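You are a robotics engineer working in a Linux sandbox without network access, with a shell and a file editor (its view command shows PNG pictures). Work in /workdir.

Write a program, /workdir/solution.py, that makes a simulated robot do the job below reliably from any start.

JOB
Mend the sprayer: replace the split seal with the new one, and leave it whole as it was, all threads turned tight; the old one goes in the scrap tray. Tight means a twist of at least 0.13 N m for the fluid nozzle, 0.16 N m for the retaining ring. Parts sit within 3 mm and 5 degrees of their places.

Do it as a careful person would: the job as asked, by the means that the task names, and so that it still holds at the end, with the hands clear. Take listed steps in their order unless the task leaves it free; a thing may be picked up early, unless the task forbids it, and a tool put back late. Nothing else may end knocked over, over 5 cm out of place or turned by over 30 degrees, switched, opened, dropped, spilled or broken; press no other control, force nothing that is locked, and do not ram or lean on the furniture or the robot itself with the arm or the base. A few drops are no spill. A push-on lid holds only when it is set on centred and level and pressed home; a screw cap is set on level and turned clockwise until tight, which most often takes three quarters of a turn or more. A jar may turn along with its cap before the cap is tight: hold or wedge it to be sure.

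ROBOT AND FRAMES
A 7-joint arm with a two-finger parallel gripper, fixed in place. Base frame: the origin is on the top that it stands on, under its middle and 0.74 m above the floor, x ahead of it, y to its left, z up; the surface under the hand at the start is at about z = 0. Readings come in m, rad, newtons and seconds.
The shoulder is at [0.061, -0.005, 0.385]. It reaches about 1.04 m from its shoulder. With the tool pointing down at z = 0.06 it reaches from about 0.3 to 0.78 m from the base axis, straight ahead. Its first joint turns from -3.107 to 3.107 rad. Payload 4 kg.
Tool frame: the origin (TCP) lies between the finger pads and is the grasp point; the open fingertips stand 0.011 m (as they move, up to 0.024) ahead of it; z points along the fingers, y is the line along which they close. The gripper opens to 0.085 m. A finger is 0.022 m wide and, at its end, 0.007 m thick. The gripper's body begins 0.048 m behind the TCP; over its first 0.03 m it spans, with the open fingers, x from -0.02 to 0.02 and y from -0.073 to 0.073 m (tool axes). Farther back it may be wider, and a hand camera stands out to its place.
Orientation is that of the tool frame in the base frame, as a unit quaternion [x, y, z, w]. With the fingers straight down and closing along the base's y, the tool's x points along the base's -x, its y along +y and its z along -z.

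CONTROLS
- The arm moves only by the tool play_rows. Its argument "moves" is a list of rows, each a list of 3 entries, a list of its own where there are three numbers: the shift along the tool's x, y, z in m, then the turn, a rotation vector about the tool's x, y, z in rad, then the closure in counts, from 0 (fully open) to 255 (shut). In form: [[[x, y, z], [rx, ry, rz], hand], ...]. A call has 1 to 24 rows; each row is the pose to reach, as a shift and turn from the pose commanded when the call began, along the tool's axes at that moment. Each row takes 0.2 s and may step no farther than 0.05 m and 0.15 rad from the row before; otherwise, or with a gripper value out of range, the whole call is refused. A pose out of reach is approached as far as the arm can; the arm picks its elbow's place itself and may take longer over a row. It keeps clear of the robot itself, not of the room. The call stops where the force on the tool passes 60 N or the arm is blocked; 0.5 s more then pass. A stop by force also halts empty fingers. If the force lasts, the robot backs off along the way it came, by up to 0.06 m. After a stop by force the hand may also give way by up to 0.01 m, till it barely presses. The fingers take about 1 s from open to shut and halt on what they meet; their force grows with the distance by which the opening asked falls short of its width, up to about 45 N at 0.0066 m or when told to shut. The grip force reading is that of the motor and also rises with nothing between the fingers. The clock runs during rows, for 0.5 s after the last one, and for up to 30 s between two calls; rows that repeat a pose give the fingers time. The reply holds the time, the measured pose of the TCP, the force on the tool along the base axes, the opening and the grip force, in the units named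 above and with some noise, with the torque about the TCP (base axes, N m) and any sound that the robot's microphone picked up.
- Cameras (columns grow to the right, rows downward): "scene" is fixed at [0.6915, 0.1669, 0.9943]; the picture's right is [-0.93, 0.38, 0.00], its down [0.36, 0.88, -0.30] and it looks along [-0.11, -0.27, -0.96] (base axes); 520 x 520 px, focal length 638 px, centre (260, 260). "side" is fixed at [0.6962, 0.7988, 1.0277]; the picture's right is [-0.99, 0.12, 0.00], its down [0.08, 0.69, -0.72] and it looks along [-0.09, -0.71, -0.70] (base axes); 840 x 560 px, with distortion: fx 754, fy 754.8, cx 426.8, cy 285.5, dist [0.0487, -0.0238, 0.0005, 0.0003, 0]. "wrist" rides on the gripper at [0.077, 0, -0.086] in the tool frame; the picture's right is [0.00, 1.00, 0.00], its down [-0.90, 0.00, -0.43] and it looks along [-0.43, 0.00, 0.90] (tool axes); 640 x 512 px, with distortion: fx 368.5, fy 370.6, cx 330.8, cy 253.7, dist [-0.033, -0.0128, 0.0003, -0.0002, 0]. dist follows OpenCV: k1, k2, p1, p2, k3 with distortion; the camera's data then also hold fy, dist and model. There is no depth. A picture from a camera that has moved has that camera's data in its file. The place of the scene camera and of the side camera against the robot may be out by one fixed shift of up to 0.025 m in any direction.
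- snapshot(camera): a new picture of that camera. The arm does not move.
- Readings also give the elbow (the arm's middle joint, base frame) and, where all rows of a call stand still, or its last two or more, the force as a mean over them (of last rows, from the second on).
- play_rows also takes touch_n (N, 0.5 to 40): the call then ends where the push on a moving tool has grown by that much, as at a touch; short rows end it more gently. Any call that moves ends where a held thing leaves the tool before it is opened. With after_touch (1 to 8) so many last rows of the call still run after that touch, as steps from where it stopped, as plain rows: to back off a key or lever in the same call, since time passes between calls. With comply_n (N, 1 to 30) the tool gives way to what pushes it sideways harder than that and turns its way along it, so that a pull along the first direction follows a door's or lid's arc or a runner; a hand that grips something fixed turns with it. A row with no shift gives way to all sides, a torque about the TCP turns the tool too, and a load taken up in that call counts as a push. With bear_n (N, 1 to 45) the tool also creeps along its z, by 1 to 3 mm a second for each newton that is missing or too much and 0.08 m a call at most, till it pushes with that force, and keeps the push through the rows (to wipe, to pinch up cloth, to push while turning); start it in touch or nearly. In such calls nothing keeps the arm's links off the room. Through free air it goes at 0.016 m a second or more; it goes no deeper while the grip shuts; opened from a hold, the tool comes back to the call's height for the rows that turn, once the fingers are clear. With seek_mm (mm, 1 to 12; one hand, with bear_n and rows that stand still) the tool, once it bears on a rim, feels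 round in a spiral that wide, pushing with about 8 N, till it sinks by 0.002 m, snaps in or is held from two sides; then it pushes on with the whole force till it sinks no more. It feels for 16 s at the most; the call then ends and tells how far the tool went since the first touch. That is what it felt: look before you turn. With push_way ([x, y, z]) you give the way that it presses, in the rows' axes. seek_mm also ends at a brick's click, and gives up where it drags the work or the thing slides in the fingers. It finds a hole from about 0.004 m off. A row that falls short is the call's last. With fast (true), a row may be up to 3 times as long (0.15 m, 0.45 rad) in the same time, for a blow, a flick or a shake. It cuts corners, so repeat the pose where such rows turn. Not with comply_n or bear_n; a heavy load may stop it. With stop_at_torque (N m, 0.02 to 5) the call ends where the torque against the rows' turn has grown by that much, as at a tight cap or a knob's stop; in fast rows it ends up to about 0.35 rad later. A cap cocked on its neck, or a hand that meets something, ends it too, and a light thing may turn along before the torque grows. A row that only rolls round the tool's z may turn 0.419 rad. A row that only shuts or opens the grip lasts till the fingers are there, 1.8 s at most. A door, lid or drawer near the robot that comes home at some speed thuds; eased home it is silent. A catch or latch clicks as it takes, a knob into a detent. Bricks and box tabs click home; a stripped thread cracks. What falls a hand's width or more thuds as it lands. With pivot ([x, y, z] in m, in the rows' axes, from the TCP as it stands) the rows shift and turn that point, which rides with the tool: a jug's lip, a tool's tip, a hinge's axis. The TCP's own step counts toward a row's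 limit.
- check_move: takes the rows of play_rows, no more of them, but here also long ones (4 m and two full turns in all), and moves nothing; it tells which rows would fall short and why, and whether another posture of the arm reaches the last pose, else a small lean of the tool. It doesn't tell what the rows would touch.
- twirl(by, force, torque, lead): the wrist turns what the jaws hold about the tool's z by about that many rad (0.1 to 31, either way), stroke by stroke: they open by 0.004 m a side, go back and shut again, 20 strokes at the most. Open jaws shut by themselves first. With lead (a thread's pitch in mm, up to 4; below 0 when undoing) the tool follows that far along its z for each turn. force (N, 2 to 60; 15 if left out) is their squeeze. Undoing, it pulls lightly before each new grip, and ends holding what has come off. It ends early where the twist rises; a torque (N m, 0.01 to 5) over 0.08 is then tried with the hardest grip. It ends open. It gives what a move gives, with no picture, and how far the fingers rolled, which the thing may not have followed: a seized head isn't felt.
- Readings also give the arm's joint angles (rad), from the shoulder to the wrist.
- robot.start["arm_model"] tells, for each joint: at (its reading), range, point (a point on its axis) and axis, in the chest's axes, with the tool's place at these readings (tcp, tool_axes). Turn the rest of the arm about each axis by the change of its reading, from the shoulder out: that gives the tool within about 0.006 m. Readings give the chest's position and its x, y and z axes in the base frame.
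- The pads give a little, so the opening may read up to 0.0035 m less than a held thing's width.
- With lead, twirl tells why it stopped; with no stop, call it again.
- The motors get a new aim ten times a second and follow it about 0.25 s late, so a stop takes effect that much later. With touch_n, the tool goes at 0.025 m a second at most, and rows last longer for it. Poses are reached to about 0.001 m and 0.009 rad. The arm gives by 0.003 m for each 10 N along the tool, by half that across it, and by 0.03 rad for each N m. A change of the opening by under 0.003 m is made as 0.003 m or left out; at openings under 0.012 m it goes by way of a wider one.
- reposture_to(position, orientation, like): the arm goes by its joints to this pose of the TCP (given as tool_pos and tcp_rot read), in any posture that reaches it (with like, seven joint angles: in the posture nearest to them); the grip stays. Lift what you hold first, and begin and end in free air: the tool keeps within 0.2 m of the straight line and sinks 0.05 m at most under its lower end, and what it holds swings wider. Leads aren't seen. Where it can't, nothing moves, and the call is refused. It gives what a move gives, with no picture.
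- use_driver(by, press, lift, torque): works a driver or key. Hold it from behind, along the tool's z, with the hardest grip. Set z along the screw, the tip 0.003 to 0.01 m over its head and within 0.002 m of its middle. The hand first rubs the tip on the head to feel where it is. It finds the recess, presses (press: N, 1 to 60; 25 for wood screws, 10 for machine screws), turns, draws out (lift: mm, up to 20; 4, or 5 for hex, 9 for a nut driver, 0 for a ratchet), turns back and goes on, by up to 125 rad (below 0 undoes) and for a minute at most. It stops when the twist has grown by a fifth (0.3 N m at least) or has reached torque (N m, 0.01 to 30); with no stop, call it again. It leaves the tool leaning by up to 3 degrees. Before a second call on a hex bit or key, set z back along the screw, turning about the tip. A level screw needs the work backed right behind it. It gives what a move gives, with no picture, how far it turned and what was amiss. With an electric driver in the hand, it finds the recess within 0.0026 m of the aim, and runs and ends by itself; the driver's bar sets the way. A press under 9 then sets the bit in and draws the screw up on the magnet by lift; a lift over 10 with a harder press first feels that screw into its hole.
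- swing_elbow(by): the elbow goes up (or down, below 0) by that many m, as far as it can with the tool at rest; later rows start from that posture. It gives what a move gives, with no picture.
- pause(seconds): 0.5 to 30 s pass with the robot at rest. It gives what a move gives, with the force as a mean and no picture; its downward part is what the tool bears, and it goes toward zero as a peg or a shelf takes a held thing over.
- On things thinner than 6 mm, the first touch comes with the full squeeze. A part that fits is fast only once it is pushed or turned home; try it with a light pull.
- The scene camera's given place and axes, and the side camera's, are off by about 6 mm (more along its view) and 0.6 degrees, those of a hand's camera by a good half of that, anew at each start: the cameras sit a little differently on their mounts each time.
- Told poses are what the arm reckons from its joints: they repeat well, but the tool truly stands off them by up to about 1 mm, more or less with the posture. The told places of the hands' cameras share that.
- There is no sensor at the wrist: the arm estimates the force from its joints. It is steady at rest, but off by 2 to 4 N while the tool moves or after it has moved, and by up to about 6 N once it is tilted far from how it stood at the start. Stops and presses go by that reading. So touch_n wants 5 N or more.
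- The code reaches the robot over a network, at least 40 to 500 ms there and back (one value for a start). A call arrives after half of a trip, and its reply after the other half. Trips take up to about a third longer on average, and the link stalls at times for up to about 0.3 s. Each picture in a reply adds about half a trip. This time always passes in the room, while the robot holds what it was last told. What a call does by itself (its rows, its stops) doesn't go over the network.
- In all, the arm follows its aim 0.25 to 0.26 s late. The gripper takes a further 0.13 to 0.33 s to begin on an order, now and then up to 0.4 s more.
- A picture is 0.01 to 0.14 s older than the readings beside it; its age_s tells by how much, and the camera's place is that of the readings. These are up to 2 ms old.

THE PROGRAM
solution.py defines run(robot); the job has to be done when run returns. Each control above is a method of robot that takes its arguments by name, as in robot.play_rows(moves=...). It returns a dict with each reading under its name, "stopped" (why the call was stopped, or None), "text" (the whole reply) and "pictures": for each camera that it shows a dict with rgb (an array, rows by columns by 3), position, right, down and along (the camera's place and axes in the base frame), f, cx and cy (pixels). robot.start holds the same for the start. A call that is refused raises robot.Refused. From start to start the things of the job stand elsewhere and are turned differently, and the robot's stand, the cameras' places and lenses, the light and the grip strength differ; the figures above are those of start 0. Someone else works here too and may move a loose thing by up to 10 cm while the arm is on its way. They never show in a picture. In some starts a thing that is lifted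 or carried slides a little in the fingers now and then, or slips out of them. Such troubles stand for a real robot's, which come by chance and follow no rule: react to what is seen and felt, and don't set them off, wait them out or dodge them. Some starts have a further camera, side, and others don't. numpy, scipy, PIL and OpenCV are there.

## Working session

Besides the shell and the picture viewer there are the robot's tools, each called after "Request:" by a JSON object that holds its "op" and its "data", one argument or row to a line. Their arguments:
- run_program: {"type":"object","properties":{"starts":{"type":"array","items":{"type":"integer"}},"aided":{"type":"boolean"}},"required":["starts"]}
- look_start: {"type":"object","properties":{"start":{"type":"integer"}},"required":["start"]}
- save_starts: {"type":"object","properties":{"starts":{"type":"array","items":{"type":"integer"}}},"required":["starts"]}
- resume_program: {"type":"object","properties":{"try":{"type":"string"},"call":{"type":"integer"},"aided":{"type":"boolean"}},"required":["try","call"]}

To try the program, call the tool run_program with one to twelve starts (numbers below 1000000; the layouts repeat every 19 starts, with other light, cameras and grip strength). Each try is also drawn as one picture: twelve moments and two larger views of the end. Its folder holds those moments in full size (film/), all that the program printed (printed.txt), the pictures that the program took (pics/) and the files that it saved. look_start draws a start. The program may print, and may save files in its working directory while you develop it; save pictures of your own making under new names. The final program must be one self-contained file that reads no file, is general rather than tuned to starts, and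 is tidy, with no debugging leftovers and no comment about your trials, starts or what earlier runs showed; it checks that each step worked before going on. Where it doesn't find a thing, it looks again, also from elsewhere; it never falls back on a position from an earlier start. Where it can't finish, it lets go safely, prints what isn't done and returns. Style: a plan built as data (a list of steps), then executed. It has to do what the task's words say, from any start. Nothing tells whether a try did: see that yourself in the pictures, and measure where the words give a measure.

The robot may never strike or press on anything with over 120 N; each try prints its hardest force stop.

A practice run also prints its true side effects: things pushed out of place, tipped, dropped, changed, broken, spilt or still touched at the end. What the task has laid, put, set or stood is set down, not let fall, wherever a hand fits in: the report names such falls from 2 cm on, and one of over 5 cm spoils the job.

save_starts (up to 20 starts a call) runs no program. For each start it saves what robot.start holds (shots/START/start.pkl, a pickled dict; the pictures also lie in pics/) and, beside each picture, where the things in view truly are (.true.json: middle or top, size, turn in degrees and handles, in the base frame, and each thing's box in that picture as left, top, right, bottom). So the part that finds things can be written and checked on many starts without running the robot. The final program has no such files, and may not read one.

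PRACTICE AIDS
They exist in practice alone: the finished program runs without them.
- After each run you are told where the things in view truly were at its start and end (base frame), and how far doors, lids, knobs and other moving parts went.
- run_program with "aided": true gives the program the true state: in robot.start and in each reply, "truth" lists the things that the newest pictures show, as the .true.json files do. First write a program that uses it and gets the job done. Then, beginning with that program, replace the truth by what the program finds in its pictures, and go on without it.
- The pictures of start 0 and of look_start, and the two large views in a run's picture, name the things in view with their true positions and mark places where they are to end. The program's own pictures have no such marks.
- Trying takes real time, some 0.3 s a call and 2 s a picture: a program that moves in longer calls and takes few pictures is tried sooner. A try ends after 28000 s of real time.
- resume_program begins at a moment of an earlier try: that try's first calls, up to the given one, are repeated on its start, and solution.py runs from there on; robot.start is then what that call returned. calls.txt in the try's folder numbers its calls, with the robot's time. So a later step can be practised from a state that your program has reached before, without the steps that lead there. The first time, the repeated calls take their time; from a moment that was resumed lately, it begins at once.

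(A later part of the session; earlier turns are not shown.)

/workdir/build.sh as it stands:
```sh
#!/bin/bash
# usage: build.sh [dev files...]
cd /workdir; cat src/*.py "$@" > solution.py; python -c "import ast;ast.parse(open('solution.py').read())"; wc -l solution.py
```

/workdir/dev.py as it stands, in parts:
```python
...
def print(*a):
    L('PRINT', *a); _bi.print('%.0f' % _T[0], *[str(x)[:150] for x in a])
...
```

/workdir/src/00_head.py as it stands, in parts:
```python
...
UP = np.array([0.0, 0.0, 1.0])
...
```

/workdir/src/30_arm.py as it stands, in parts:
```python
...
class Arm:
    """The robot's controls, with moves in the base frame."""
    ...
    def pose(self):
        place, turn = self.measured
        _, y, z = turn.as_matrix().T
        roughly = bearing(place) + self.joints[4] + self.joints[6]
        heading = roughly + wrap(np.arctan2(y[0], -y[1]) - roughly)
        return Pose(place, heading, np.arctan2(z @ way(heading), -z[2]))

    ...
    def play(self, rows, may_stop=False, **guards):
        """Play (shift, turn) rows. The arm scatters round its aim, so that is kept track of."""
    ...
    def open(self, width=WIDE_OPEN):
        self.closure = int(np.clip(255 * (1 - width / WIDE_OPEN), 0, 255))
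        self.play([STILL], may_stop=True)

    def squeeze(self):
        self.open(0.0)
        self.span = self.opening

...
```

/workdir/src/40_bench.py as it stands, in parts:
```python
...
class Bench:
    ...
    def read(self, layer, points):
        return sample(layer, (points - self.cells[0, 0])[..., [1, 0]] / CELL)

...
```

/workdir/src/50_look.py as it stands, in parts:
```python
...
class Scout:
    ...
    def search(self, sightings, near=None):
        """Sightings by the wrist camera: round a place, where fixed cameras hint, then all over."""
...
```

Request:
{"op": "run_program", "data": {
  "starts": [121,140,141,142,143,144,145,146,147,148,149,150],
  "aided": true
}}

```text
start 121: the program ran to its end; ended at 768 s after 428 calls; force stops 0; side effects: none; picture: runs/025_start121/film.png
truly, at the start (base frame, m): new seal middle [0.136, 0.83, 0.004], turned 10.0 degrees; air cap middle [0.225, 0.5, 0.13], turned -90.0 degrees; retaining ring middle [0.225, 0.5, 0.107], turned -90.0 degrees; gun scrap top [0.325, 0.144, 0.004], turned -115.0 degrees
truly, at the end (base frame, m): new seal middle [0.224, 0.501, 0.102], turned -4.0 degrees; air cap middle [0.224, 0.5, 0.13], turned -90.0 degrees; fluid nozzle middle [0.225, 0.5, 0.126], turned 174.0 degrees; retaining ring middle [0.225, 0.5, 0.107], turned -168.0 degrees; gun scrap top [0.325, 0.144, 0.004], turned -115.0 degrees
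768 The sprayer is mended.

start 140: the program ran to its end; ended at 979 s after 514 calls; force stops 0; side effects: none; picture: runs/025_start140/film.png
truly, at the start (base frame, m): new seal middle [0.137, 0.83, 0.004], turned 10.0 degrees; air cap middle [0.225, 0.5, 0.13], turned -90.0 degrees; retaining ring middle [0.225, 0.5, 0.107], turned -90.0 degrees; gun scrap top [0.325, 0.144, 0.004], turned -115.0 degrees
truly, at the end (base frame, m): new seal middle [0.226, 0.5, 0.102], turned -6.0 degrees; air cap middle [0.225, 0.5, 0.13], turned -90.0 degrees; fluid nozzle middle [0.225, 0.5, 0.126], turned 177.0 degrees; retaining ring middle [0.225, 0.5, 0.107], turned -167.0 degrees; split seal middle [0.323, 0.143, 0.008], turned -134.0 degrees; gun scrap top [0.325, 0.144, 0.004], turned -115.0 degrees
418 Setback (put on the new seal): stopped in row 5: the held thing left the tool; the commanded pose is now the measured one
760 Setback (put on the air cap): the air cap has slid in the fingers
979 The sprayer is mended.

start 141: the program ran to its end; ended at 695 s after 389 calls; force stops 0; side effects: none; picture: runs/025_start141/film.png
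truly, at the start (base frame, m): new seal middle [0.621, -0.047, 0.004], turned 29.0 degrees; air cap middle [0.583, 0.018, 0.13], turned 135.0 degrees; retaining ring middle [0.583, 0.018, 0.107], turned 135.0 degrees; gun scrap top [0.345, 0.229, 0.004], turned 112.0 degrees
truly, at the end (base frame, m): new seal middle [0.584, 0.018, 0.102], turned 109.0 degrees; air cap middle [0.584, 0.018, 0.13], turned 136.0 degrees; fluid nozzle middle [0.583, 0.018, 0.126], turned 41.0 degrees; retaining ring middle [0.583, 0.018, 0.107], turned 57.0 degrees; split seal middle [0.343, 0.228, 0.008], turned 172.0 degrees; gun scrap top [0.345, 0.229, 0.004], turned 112.0 degrees; gun leaflet middle [0.339, -0.189, 0.133], turned 127.0 degrees
695 The sprayer is mended.

start 142: the program ran to its end; ended at 796 s after 403 calls; force stops 0; side effects: none; picture: runs/025_start142/film.png
truly, at the start (base frame, m): new seal middle [0.642, 0.383, 0.004], turned 89.0 degrees; air cap middle [0.583, 0.265, 0.13], turned -135.0 degrees; retaining ring middle [0.583, 0.265, 0.107], turned -135.0 degrees; gun scrap top [0.484, -0.057, 0.004], turned -152.0 degrees; scrap tray middle [0.484, -0.057, 0.013], turned -152.0 degrees
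truly, at the end (base frame, m): new seal middle [0.584, 0.265, 0.102], turned 82.0 degrees; air cap middle [0.584, 0.265, 0.13], turned -135.0 degrees; fluid nozzle middle [0.583, 0.265, 0.126], turned 130.0 degrees; retaining ring middle [0.583, 0.265, 0.107], turned 148.0 degrees; split seal middle [0.483, -0.058, 0.008], turned -170.0 degrees; gun scrap top [0.484, -0.057, 0.004], turned -152.0 degrees; gun leaflet middle [0.806, -0.03, 0.133], turned -130.0 degrees
796 The sprayer is mended.

start 143: the program ran to its end; ended at 783 s after 429 calls; force stops 0; side effects: none; picture: runs/025_start143/film.png
truly, at the start (base frame, m): new seal middle [0.001, 0.358, 0.004], turned 124.0 degrees; air cap middle [0.4, 0.225, 0.13], turned 0.0 degrees; fluid nozzle middle [0.4, 0.225, 0.126], turned 0.0 degrees; retaining ring middle [0.4, 0.225, 0.107], turned 0.0 degrees; gun scrap top [0.748, 0.209, 0.004], turned 15.0 degrees; gun leaflet middle [0.509, 0.629, 0.133], turned 8.0 degrees
truly, at the end (base frame, m): new seal middle [0.4, 0.226, 0.102], turned 57.0 degrees; air cap middle [0.4, 0.225, 0.13], turned 1.0 degrees; fluid nozzle middle [0.4, 0.225, 0.126], turned -98.0 degrees; retaining ring middle [0.4, 0.225, 0.107], turned -78.0 degrees; split seal middle [0.75, 0.212, 0.008], turned -18.0 degrees; gun scrap top [0.749, 0.21, 0.004], turned 15.0 degrees
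782 The sprayer is mended.

start 144: the program ran to its end; ended at 719 s after 381 calls; force stops 0; side effects: none; picture: runs/025_start144/film.png
truly, at the start (base frame, m): new seal middle [0.051, -0.441, 0.004], turned -59.0 degrees; air cap middle [0.35, -0.325, 0.13], turned 0.0 degrees; fluid nozzle middle [0.35, -0.325, 0.126], turned 0.0 degrees; retaining ring middle [0.35, -0.325, 0.107], turned 0.0 degrees; gun scrap top [0.664, -0.18, 0.004], turned 4.0 degrees; gun leaflet middle [0.467, 0.027, 0.133], turned 8.0 degrees; scrap tray middle [0.664, -0.18, 0.013], turned 4.0 degrees
truly, at the end (base frame, m): new seal middle [0.35, -0.325, 0.102], turned -17.0 degrees; air cap middle [0.35, -0.325, 0.13], turned -1.0 degrees; fluid nozzle middle [0.35, -0.325, 0.126], turned -153.0 degrees; retaining ring middle [0.35, -0.325, 0.107], turned -78.0 degrees; split seal middle [0.671, -0.176, 0.008], turned 42.0 degrees; gun scrap top [0.665, -0.181, 0.004], turned 4.0 degrees; gun leaflet middle [0.467, 0.027, 0.133], turned 8.0 degrees
719 The sprayer is mended.

start 145: the program ran to its end; ended at 804 s after 418 calls; force stops 0; side effects: none; picture: runs/025_start145/film.png
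truly, at the start (base frame, m): new seal middle [0.406, 0.038, 0.004], turned -101.0 degrees; air cap middle [0.275, 0.4, 0.13], turned 90.0 degrees; retaining ring middle [0.275, 0.4, 0.107], turned 90.0 degrees; gun scrap top [0.301, 0.738, 0.004], turned 95.0 degrees; gun leaflet middle [-0.056, 0.47, 0.133], turned 101.0 degrees
truly, at the end (base frame, m): new seal middle [0.275, 0.4, 0.102], turned -46.0 degrees; air cap middle [0.275, 0.4, 0.13], turned 90.0 degrees; fluid nozzle middle [0.275, 0.4, 0.126], turned -6.0 degrees; retaining ring middle [0.275, 0.4, 0.107], turned 13.0 degrees; split seal middle [0.3, 0.749, 0.008], turned 100.0 degrees; gun scrap top [0.301, 0.738, 0.004], turned 95.0 degrees; gun leaflet middle [-0.056, 0.47, 0.133], turned 101.0 degrees
804 The sprayer is mended.

start 146: the program ran to its end; ended at 888 s after 494 calls; force stops 0; side effects: none; picture: runs/025_start146/film.png
truly, at the start (base frame, m): new seal middle [0.701, -0.251, 0.004], turned 70.0 degrees; air cap middle [0.513, 0.089, 0.13], turned 135.0 degrees; retaining ring middle [0.513, 0.089, 0.107], turned 135.0 degrees; gun scrap top [0.14, 0.233, 0.004], turned 121.0 degrees; gun leaflet middle [0.364, -0.243, 0.133], turned 122.0 degrees
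truly, at the end (base frame, m): new seal middle [0.512, 0.088, 0.102], turned 51.0 degrees; air cap middle [0.513, 0.088, 0.13], turned 135.0 degrees; fluid nozzle middle [0.513, 0.089, 0.126], turned 36.0 degrees; retaining ring middle [0.513, 0.089, 0.107], turned 63.0 degrees; split seal middle [0.131, 0.229, 0.008], turned 121.0 degrees; gun scrap top [0.14, 0.233, 0.004], turned 121.0 degrees; gun leaflet middle [0.364, -0.243, 0.133], turned 122.0 degrees
171 Setback (take off the air cap): stopped in row 6: the held thing left the tool; the commanded pose is now the measured one
347 Setback (put on the new seal): the arm can't get to a pose
375 Setback (put on the new seal): stopped in row 5: the held thing left the tool; the commanded pose is now the measured one
888 The sprayer is mended.

start 147: the program ran to its end; ended at 646 s after 375 calls; force stops 0; side effects: none; picture: runs/025_start147/film.png
truly, at the start (base frame, m): new seal middle [0.358, 0.341, 0.004], turned 131.0 degrees; air cap middle [0.4, 0.225, 0.13], turned 0.0 degrees; fluid nozzle middle [0.4, 0.225, 0.126], turned 0.0 degrees; retaining ring middle [0.4, 0.225, 0.107], turned 0.0 degrees; gun scrap top [0.792, 0.298, 0.004], turned 28.0 degrees; gun leaflet middle [0.411, 0.567, 0.133], turned 2.0 degrees
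truly, at the end (base frame, m): new seal middle [0.4, 0.225, 0.102], turned 116.0 degrees; air cap middle [0.4, 0.225, 0.13], turned 0.0 degrees; fluid nozzle middle [0.4, 0.225, 0.126], turned -97.0 degrees; retaining ring middle [0.4, 0.225, 0.107], turned -77.0 degrees; split seal middle [0.8, 0.299, 0.008], turned -24.0 degrees; gun scrap top [0.793, 0.298, 0.004], turned 28.0 degrees; gun leaflet middle [0.411, 0.567, 0.133], turned 2.0 degrees
646 The sprayer is mended.

start 148: the program ran to its end; ended at 782 s after 414 calls; force stops 0; side effects: none; picture: runs/025_start148/film.png
truly, at the start (base frame, m): new seal middle [0.782, -0.408, 0.004], turned -110.0 degrees; air cap middle [0.619, -0.159, 0.13], turned 135.0 degrees; retaining ring middle [0.619, -0.159, 0.107], turned 135.0 degrees; gun scrap top [0.408, 0.003, 0.004], turned 142.0 degrees; gun leaflet middle [0.312, -0.318, 0.133], turned 148.0 degrees
truly, at the end (base frame, m): new seal middle [0.619, -0.159, 0.102], turned -104.0 degrees; air cap middle [0.619, -0.159, 0.13], turned 135.0 degrees; fluid nozzle middle [0.619, -0.159, 0.126], turned 41.0 degrees; retaining ring middle [0.619, -0.159, 0.107], turned 59.0 degrees; split seal middle [0.406, 0.005, 0.008], turned 152.0 degrees; gun scrap top [0.408, 0.003, 0.004], turned 142.0 degrees; gun leaflet middle [0.312, -0.318, 0.133], turned 148.0 degrees; scrap tray middle [0.408, 0.003, 0.013], turned 142.0 degrees
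782 The sprayer is mended.

start 149: the program ran to its end; ended at 820 s after 458 calls; force stops 0; side effects: none; picture: runs/025_start149/film.png
truly, at the start (base frame, m): new seal middle [0.3, -0.029, 0.004], turned 101.0 degrees; air cap middle [0.325, 0.35, 0.13], turned 90.0 degrees; fluid nozzle middle [0.325, 0.35, 0.126], turned 90.0 degrees; retaining ring middle [0.325, 0.35, 0.107], turned 90.0 degrees; gun scrap top [0.322, 0.631, 0.004], turned 116.0 degrees
truly, at the end (base frame, m): new seal middle [0.325, 0.349, 0.102], turned 159.0 degrees; air cap middle [0.325, 0.35, 0.13], turned 91.0 degrees; fluid nozzle middle [0.325, 0.35, 0.126], turned -12.0 degrees; retaining ring middle [0.325, 0.35, 0.107], turned 17.0 degrees; split seal middle [0.322, 0.63, 0.008], turned 105.0 degrees; gun scrap top [0.322, 0.631, 0.004], turned 116.0 degrees; gun leaflet middle [0.0, 0.47, 0.133], turned 102.0 degrees; scrap tray middle [0.322, 0.631, 0.013], turned 116.0 degrees
819 The sprayer is mended.

start 150: the program ran to its end; ended at 688 s after 402 calls; force stops 0; side effects: none; picture: runs/025_start150/film.png
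truly, at the start (base frame, m): new seal middle [0.607, -0.283, 0.004], turned -48.0 degrees; air cap middle [0.5, -0.225, 0.13], turned -180.0 degrees; retaining ring middle [0.5, -0.225, 0.107], turned 180.0 degrees; gun scrap top [0.212, -0.398, 0.004], turned -163.0 degrees
truly, at the end (base frame, m): new seal middle [0.5, -0.224, 0.102], turned -48.0 degrees; air cap middle [0.5, -0.225, 0.13], turned -180.0 degrees; fluid nozzle middle [0.5, -0.225, 0.126], turned 82.0 degrees; retaining ring middle [0.5, -0.225, 0.107], turned 102.0 degrees; split seal middle [0.213, -0.401, 0.008], turned 138.0 degrees; gun scrap top [0.212, -0.398, 0.004], turned -163.0 degrees
688 The sprayer is mended.
```

```bash
cd /workdir && grep -v "is_seen\|loose_sight" runs/025_start146/log.txt | awk '$1>318 && $1<380' | cut -c1-220; grep -h "repos" runs/025*/log.txt | wc -l; grep -c swing runs/025*/log.txt
```

```text
 320.1 #169   . play_ 10 {'touch_n': 6} [0.5122, 0.0888, 0.1238] F [-2.8, 0.0, 0.2] Tz 0.08 w 0.0524 j [0.333, 0.346] 
 321.1 #170   . play_ 2  [0.5123, 0.0889, 0.1241] F [-2.8, 0.0, 0.2] Tz 0.08 w 0.0524 j [0.333, 0.346] 
 322.8 #171   . play_ 1  [0.5123, 0.0888, 0.124] F [-2.9, -0.2, 0.4] Tz 0.07 w 0.0308 j [0.333, 0.346] 
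 322.8 #171 grip  split seal P([0.5124 0.0889 0.1237] h0.194 l0.00) -> True ([0.513, 0.089, 0.102], 135.0, 0)
 324.6 #172   . play_ 6 {'touch_n': 10} [0.5121, 0.0889, 0.1366] F [-1.9, 0.2, -0.2] Tz -0.09 w 0.0308 j [0.344, 0.335] 
 326.0 #173   . play_ 4  [0.5126, 0.089, 0.1955] F [0.3, -1.0, 0.5] Tz -0.08 w 0.0308 j [0.414, 0.298] 
 326.0 #173 way_into_tray  split seal [0.5126 0.089  0.1955] -> [P([0.2452 0.1982 0.0721] h-0.066 l-0.42), P([0.1396 0.229  0.0321] h-0.066 l-0.42)] ([0.513, 0.089, 0.102], 135.0, 0)
 328.7 #174   . play_ 10  [0.2452, 0.1978, 0.1947] F [-2.8, -0.8, 1.9] Tz 0.09 w 0.0308 j [0.524, -0.482] 
 330.5 #175   . play_ 6  [0.2459, 0.1985, 0.1953] F [-2.1, -1.8, 2.0] Tz -0.13 w 0.0308 j [0.398, -0.147] 
 332.3 #176   . play_ 6  [0.2448, 0.1984, 0.0716] F [0.1, -2.0, 0.2] Tz -0.09 w 0.0308 j [0.248, 0.098] 
 334.1 #177   . play_ 6  [0.1395, 0.2289, 0.0724] F [-2.6, -2.4, 0.9] Tz -0.17 w 0.0308 j [0.03, 0.086] 
 334.1 #178 TRAYSHARE 0.96 1.00
 338.1 #179   . play_ 17 {'touch_n': 6} [0.1391, 0.2294, 0.0339] F [-2.2, -1.1, 1.0] Tz -0.11 w 0.0308 j [-0.075, 0.23] stopped in row 16: the force on the tool changed by as much as was asked; the commanded pose now lie
 339.5 #180   . play_ 1  [0.1391, 0.2294, 0.0339] F [-2.2, -1.1, 1.1] Tz -0.1 w 0.0516 j [-0.075, 0.23] 
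 340.8 #181   . play_ 3  [0.14, 0.229, 0.0773] F [-0.9, -1.0, 0.5] Tz -0.13 w 0.0516 j [0.054, 0.077] 
 340.8 #181 set_down  P([0.1396 0.229  0.0321] h-0.066 l-0.42) -> None 
 340.8 #182 STEP put on the new seal
 342.0 #183   . play_ 1  [0.14, 0.229, 0.0771] F [-0.9, -1.0, 0.5] Tz -0.14 w 0.0516 j [0.054, 0.077] 
 342.9 #184   . play_ 12  [0.1401, 0.229, 0.0803] F [-1.1, -1.9, 2.5] Tz -0.15 w 0.0516 j [0.063, 0.066] 
 343.7 #185   . play_ 12  [0.1402, 0.2289, 0.0801] F [-1.0, -2.0, 2.5] Tz -0.15 w 0.0516 j [0.063, 0.066] 
 344.5 #186   . play_ 12  [0.1402, 0.2289, 0.0801] F [-1.0, -2.0, 2.5] Tz -0.14 w 0.0516 j [0.063, 0.066] 
 345.3 #187   . play_ 12  [0.1402, 0.2289, 0.0801] F [-1.0, -1.9, 2.5] Tz -0.16 w 0.0516 j [0.063, 0.066] 
 346.2 #188   . play_ 12  [0.1402, 0.2289, 0.0801] F [-1.0, -2.0, 2.5] Tz -0.15 w 0.0516 j [0.063, 0.066] 
 347.0 #189   . play_ 12  [0.1402, 0.2289, 0.0801] F [-1.0, -2.0, 2.5] Tz -0.16 w 0.0516 j [0.063, 0.066] 
 347.0 #189 PRINT Setback (put on the new seal): the arm can't get to a pose
 347.0 #189 STEP clear the hand
 348.2 #190   . play_ 1  [0.1402, 0.2289, 0.0801] F [-1.0, -2.0, 2.5] Tz -0.15 w 0.0716 j [0.063, 0.066] 
 350.4 #191   . play_ 6  [0.1407, 0.228, 0.1952] F [-0.8, -0.6, 1.4] Tz -0.07 w 0.0716 j [0.356, -0.272] 
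 350.4 #191 STEP put on the new seal
 351.8 #192   . play_ 1  [0.1408, 0.228, 0.1951] F [-0.9, -0.7, 1.3] Tz -0.08 w 0.0516 j [0.356, -0.272] 
 353.9 #193   . play_ 7  [0.141, 0.2274, 0.3404] F [0.4, -1.3, 1.8] Tz -0.2 w 0.0516 j [0.393, -0.675] 
 355.7 #194   . play_ 6  [0.1413, 0.2276, 0.3403] F [-0.9, -0.8, 0.7] Tz -0.03 w 0.0516 j [0.143, -1.295] 
 361.1 #195   . play_ 23  [0.6206, -0.0166, 0.3394] F [0.0, -1.0, 1.7] Tz 0.13 w 0.0516 j [0.271, 1.695] 
 363.3 #196   . play_ 7  [0.6638, -0.2356, 0.3396] F [-1.4, -1.0, 1.0] Tz 0.09 w 0.0516 j [0.171, 2.409] 
 365.0 #197   . play_ 5  [0.7006, -0.2498, 0.1944] F [-0.6, 0.7, 1.0] Tz -0.04 w 0.0516 j [0.18, 2.417] 
 366.9 #198   . play_ 6  [0.7009, -0.2503, 0.0704] F [-2.5, -0.4, 0.3] Tz 0.14 w 0.0516 j [0.185, 2.436] 
 366.9 #199 inspect  new seal [ 0.7012 -0.2504  0.0002] -> P([ 0.7007 -0.2498  0.0257] h1.984 l0.00) ([0.701, -0.251, 0.004], 70.0, 0)
 369.7 #200   . play_ 10 {'touch_n': 6} [0.7006, -0.2502, 0.0254] F [-2.7, 0.7, 2.6] Tz 0.03 w 0.0516 j [0.175, 2.435] 
 370.7 #201   . play_ 2  [0.7008, -0.2502, 0.0259] F [-2.7, 0.7, 2.7] Tz 0.04 w 0.0516 j [0.175, 2.435] 
 373.0 #202   . play_ 1  [0.7008, -0.2496, 0.0259] F [-2.4, -1.3, 0.6] Tz 0.0 w 0.03 j [0.175, 2.433] 
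 373.0 #202 grip  new seal P([ 0.7007 -0.2498  0.0257] h1.984 l0.00) -> True ([0.701, -0.251, 0.004], 70.0, 0)
 373.0 #203 fit_in_hand   0.0030 -> [[-0.0004 -0.      0.0257], 0.7398] ([0.701, -0.251, 0.004], 70.0, 0)
 374.7 #204   . play_ 8  [0.7001, -0.2494, 0.1257] F [-0.8, -1.3, 1.9] Tz -0.08 w 0.0 j [0.164, 2.423] stopped in row 5: the held thing left the tool; the commanded pose is now the measured one
 374.7 #204 PRINT Setback (put on the new seal): stopped in row 5: the held thing left the tool; the commanded pose is now the measured one
 374.7 #204 STEP clear the hand
 376.0 #205   . play_ 1  [0.7004, -0.2495, 0.1261] F [-1.1, -1.8, 2.3] Tz -0.1 w 0.02 j [0.166, 2.421] 
 377.4 #206   . play_ 4  [0.7007, -0.2491, 0.1947] F [-1.6, -2.8, 0.1] Tz 0.15 w 0.02 j [0.159, 2.409] 
 377.4 #206 STEP put on the new seal
 379.2 #207   . play_ 1  [0.7007, -0.2491, 0.1947] F [-1.6, -2.9, 0.0] Tz 0.15 w 0.0852 j [0.159, 2.409] 
12
runs/025_start121/log.txt:4
runs/025_start140/log.txt:9
runs/025_start141/log.txt:4
runs/025_start142/log.txt:6
runs/025_start143/log.txt:6
runs/025_start144/log.txt:5
runs/025_start145/log.txt:3
runs/025_start146/log.txt:4
runs/025_start147/log.txt:4
runs/025_start148/log.txt:5
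runs/025_start149/log.txt:4
runs/025_start150/log.txt:3
```

```bash
cd /workdir && cat > tw.py <<'E'
import glob,re,sys
for f in sorted(glob.glob('runs/%s*/log.txt'%sys.argv[1])):
    L=open(f).read().split('\n'); out=[]
    for i,l in enumerate(L):
        if re.search(r'mount  (fluid|retain)',l):
            j=next((k for k in range(i,len(L)) if 'height_on_gun' in L[k] or 'PRINT' in L[k]),len(L))
            P=[(int(x.split()[4]),float(re.search(r'Tz (\S+)',x)[1]),float(re.search(r' w (\S+)',x)[1])) for x in L[i:j] if '  . play' in x]
            tw=[round(a[1]-b[1],2) for a,b in zip(P,P[1:]) if a[0]==7 and b[0]==1 and b[2]>a[2]+0.003]
            out.append(tw)
    print(f[5:-8],out)
E
python tw.py 025; python tw.py 023
```

```text
025_start121 [[-0.05, 0.03, 0.29, 0.14, 0.23], [0.01, 0.31, 0.46]]
025_start140 [[-0.02, 0.24, 0.22], [0.09, 0.37, 0.51]]
025_start141 [[-0.04, 0.23, 0.24], [0.03, 0.64, 0.86]]
025_start142 [[0.13, 0.3, 0.18], [-0.12, 0.63, 0.51]]
025_start143 [[-0.2, 0.35, 0.08, 0.09, 0.0, 0.13, 0.1, 0.23], [-0.03, 0.38, 0.49]]
025_start144 [[0.06, 0.15, 0.23, -0.07, 0.18], [-0.03, 0.66, 0.48]]
025_start145 [[0.04, 0.15, 0.12, 0.07, 0.01, 0.15, 0.28, 0.1, 0.16], [-0.05, 0.68, 0.49]]
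025_start146 [[-0.08, 0.01, 0.1, 0.07, 0.14, 0.07, 0.08, 0.16, 0.02, 0.14, 0.16], [0.1, 0.42, 0.42]]
025_start147 [[0.08, 0.2, 0.23], [0.01, 0.22, 0.26]]
025_start148 [[0.15, 0.1, 0.07, 0.18, 0.16], [-0.12, 0.34, 0.41]]
025_start149 [[0.01, 0.1, 0.1, 0.03, 0.06, 0.01, 0.13, -0.01, 0.03, 0.1, 0.19, 0.09, 0.03, 0.07, 0.16], [0.0, 0.65, 0.63]]
025_start150 [[-0.06, 0.15, 0.13, 0.22, 0.17], [-0.02, 0.69, 0.43]]
023_start112 [[0.02, 0.18, 0.21], [-0.05, 0.79, 0.69]]
023_start114 []
023_start117 [[-0.01, 0.02, 0.05, 0.07, -0.01, 0.12, 0.12, 0.13, 0.09, -0.04, 0.07, 0.16, 0.15, 0.05, -0.04, 0.0, 0.34], [-0.02, 0.79, 0.81]]
023_start118 [[0.0, 0.27, 0.24], [0.1, 0.78, 0.71]]
023_start121 []
023_start123 []
023_start130 []
023_start131 []
023_start132 [[0.05, 0.26, 0.18], [0.07, 0.49, 0.5]]
023_start133 []
023_start134 []
023_start135 []
```

```bash
cd /workdir && for s in 149 141; do awk '/mount  fluid/{f=1} f{print} /height_on_gun  fluid/{if(f)exit}' runs/025_start$s/log.txt | cut -c1-150 | tail -12; done; sed -n 1,5p runs/025_start149/calls.txt; grep -n "^ *3[0-9][0-9]\b" runs/025_start149/calls.txt | sed -n '1,3p'
```

```text
 629.6 #354   . play_ 2  [0.3252, 0.349, 0.1411] F [-0.2, 1.5, 0.0] Tz -0.15 w 0.0277 j [-0.408, 0.833] 
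 631.1 #355   . play_ 1  [0.3254, 0.3491, 0.1411] F [0.5, 2.6, 0.0] Tz -0.02 w 0.0188 j [-0.408, 0.833] 
 633.7 #356   . play_ 7  [0.3247, 0.35, 0.1411] F [-0.2, 0.6, 0.3] Tz 0.13 w 0.0188 j [0.251, -0.991] 
 634.8 #357   . play_ 1  [0.3247, 0.3499, 0.1411] F [-0.4, 0.8, 0.2] Tz -0.03 w 0.0277 j [0.251, -0.991] 
 636.1 #358   . play_ 1  [0.3247, 0.3499, 0.1411] F [-0.5, 0.8, 0.1] Tz -0.04 w 0.0476 j [0.251, -0.991] 
 637.7 #359   . play_ 1  [0.3247, 0.3499, 0.141] F [-0.5, 0.8, 0.1] Tz -0.03 w 0.0851 j [0.251, -0.991] 
 639.2 #360   . play_ 4  [0.3245, 0.3499, 0.1953] F [0.3, 0.7, -1.9] Tz -0.06 w 0.0851 j [0.293, -1.031] 
 640.7 #361   . play_ 4  [0.3255, 0.3491, 0.195] F [0.4, 1.8, 0.4] Tz -0.07 w 0.0851 j [0.377, -1.283] 
 641.7 #362   . play_ 2  [0.3252, 0.3491, 0.1724] F [-0.3, 2.2, 0.7] Tz -0.12 w 0.0851 j [0.387, -1.237] 
 647.2 #364   . play_ 23  [0.3253, 0.3491, 0.1719] F [0.9, 2.5, 1.1] Tz -0.17 w 0.0851 j [-0.387, 0.848] 
 648.7 #365   . play_ 4  [0.3252, 0.3501, 0.1719] F [0.3, 0.9, -0.5] Tz 0.01 w 0.0851 j [-0.499, 1.148] 
 648.7 #366 height_on_gun  fluid nozzle -> -0.0002 ([0.325, 0.35, 0.126], -12.0, 0)
 507.9 #284   . play_ 2  [0.5831, 0.0176, 0.1405] F [-0.2, -1.0, 0.0] Tz -0.01 w 0.0277 j [-0.394, 0.93] 
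 509.3 #285   . play_ 1  [0.583, 0.0176, 0.1405] F [-0.6, -1.2, 1.6] Tz -0.05 w 0.0188 j [-0.394, 0.93] 
 512.1 #286   . play_ 7  [0.5829, 0.0183, 0.1402] F [-0.5, -0.3, 1.3] Tz 0.18 w 0.0188 j [0.271, -1.025] 
 513.1 #287   . play_ 1  [0.583, 0.0182, 0.1401] F [-0.2, -0.3, 1.3] Tz -0.06 w 0.0277 j [0.271, -1.026] 
 514.3 #288   . play_ 1  [0.5829, 0.0182, 0.1401] F [-0.3, -0.3, 1.2] Tz -0.08 w 0.0487 j [0.271, -1.026] 
 515.7 #289   . play_ 1  [0.5829, 0.0182, 0.1401] F [-0.2, -0.4, 1.2] Tz -0.08 w 0.0851 j [0.271, -1.026] 
 517.1 #290   . play_ 4  [0.5829, 0.018, 0.196] F [0.1, -0.7, 0.4] Tz -0.07 w 0.0851 j [0.298, -1.049] 
 518.5 #291   . play_ 4  [0.5839, 0.0177, 0.1949] F [-0.1, -1.2, 2.0] Tz -0.13 w 0.0851 j [0.382, -1.314] 
 519.5 #292   . play_ 2  [0.5831, 0.0173, 0.1719] F [-0.3, -1.7, 2.8] Tz -0.14 w 0.0851 j [0.368, -1.302] 
 525.0 #294   . play_ 23  [0.5833, 0.0176, 0.1721] F [0.3, 0.5, -0.4] Tz -0.07 w 0.0851 j [-0.361, 0.934] 
 526.4 #295   . play_ 4  [0.5834, 0.0182, 0.1724] F [1.0, -0.1, 1.4] Tz -0.16 w 0.0851 j [-0.456, 1.237] 
 526.4 #296 height_on_gun  fluid nozzle -> 0.0001 ([0.583, 0.018, 0.126], 41.0, 0)
1 0.8 s play_rows
2 8.8 s reposture_to
3 8.9 s snapshot
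4 9.4 s snapshot
5 12.6 s play_rows
300:300 542.5 s play_rows
301:301 544.0 s play_rows
302:302 546.6 s play_rows
```

```bash
cd /workdir && cat > exc.py <<'E'

def run(robot):
    a = Arm(robot)
    def yaw():
        T = robot.snapshot(camera='wrist').get('truth', []); return [t['yaw'] for t in T if t['name'] == 'fluid nozzle']
    def sweep(name, step, n):
        a.open(0.0268); base = a.reading['torque'][2]; a.squeeze(); y0 = yaw(); out = [round(a.reading['torque'][2] - base, 2)]; h0 = a.pose.heading
        for _ in range(n):
            a.play([(np.zeros(3), step * UP)]); out.append(round(a.reading['torque'][2] - base, 2))
        b = a.reading['torque'][2]; a.open(0.0268)
        _bi.print(name, step, y0, yaw(), 'turned %.0f' % np.degrees(a.pose.heading - h0), 'base %.2f %.2f' % (base, a.reading['torque'][2]), 'grip', out)
    a.closure = 175
    sweep('cw', 0.004, 14); sweep('cw', 0.03, 10); sweep('ccw', -0.004, 20); sweep('ccw', -0.02, 20); sweep('ccw', -0.05, 10); sweep('cw', 0.05, 10); sweep('cw', 0.03, 24)
E
./build.sh dev.py exc.py
```

```text
1589 solution.py
```

Request:
{"op": "resume_program", "data": {
  "try": "runs/025_start149",
  "call": 357,
  "aided": true
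}}

```text
start 149: the program ran to its end; ended at 757 s after 143 calls; force stops 0; side effects: none; picture: runs/026_start149/film.png
truly, at the start (base frame, m): new seal middle [0.3, -0.029, 0.004], turned 101.0 degrees; air cap middle [0.325, 0.35, 0.13], turned 90.0 degrees; fluid nozzle middle [0.325, 0.35, 0.126], turned 90.0 degrees; retaining ring middle [0.325, 0.35, 0.107], turned 90.0 degrees; gun scrap top [0.322, 0.631, 0.004], turned 116.0 degrees
truly, at the end (base frame, m): new seal middle [0.325, 0.349, 0.102], turned 159.0 degrees; air baffle middle [0.325, 0.35, 0.11], turned 89.0 degrees; air cap middle [0.421, 0.26, 0.016], turned 73.0 degrees; fluid nozzle middle [0.325, 0.35, 0.126], turned -9.0 degrees; retaining ring middle [0.32, 0.219, 0.017], turned 4.0 degrees; split seal middle [0.322, 0.63, 0.008], turned 105.0 degrees; gun scrap top [0.322, 0.631, 0.004], turned 116.0 degrees; scrap tray middle [0.322, 0.631, 0.013], turned 116.0 degrees; gun leaflet middle [0.0, 0.47, 0.133], turned 102.0 degrees
cw 0.004 [-12.0] [-12.0] turned -3 base -0.03 -0.06 grip [-0.03, 0.11, 0.09, -0.08, 0.13, 0.03, 0.07, 0.03, 0.02, -0.07, 0.08, -0.04, 0.1, 0.08, 0.11]
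cw 0.03 [-12.0] [-13.0] turned -17 base -0.08 -0.10 grip [-0.06, 0.19, 0.19, 0.2, 0.29, 0.36, 0.38, 0.34, 0.24, 0.24, 0.25]
ccw -0.004 [-13.0] [-12.0] turned 4 base -0.09 -0.07 grip [0.02, 0.04, -0.12, -0.04, -0.15, -0.05, -0.16, -0.02, -0.11, -0.01, -0.12, -0.02, -0.1, -0.01, -0.09, -0.01, -0.05, -0.02, -0.08, -0.05, -0.04]
ccw -0.02 [-12.0] [-8.0] turned 23 base -0.07 -0.14 grip [0.0, -0.17, -0.11, -0.14, -0.06, -0.06, -0.16, -0.16, -0.24, -0.27, -0.25, -0.33, -0.41, -0.43, -0.4, -0.43, -0.37, -0.26, -0.22, -0.37, -0.31]
ccw -0.05 [-8.0] [-2.0] turned 29 base -0.14 0.00 grip [-0.12, -0.15, -0.07, 0.03, -0.05, -0.02, 0.01, -0.05, -0.16, -0.1, -0.09]
cw 0.05 [-2.0] [-5.0] turned -29 base 0.00 -0.10 grip [-0.02, 0.09, 0.15, 0.24, 0.2, 0.14, 0.16, 0.18, 0.1, 0.08, 0.02]
cw 0.03 [-5.0] [-9.0] turned -42 base -0.10 -0.02 grip [0.02, 0.18, 0.15, 0.19, 0.23, 0.21, 0.25, 0.25, 0.25, 0.24, 0.31, 0.35, 0.29, 0.33, 0.27, 0.33, 0.26, 0.3, 0.29, 0.32, 0.28, 0.23, 0.25, 0.32, 0.24]
```

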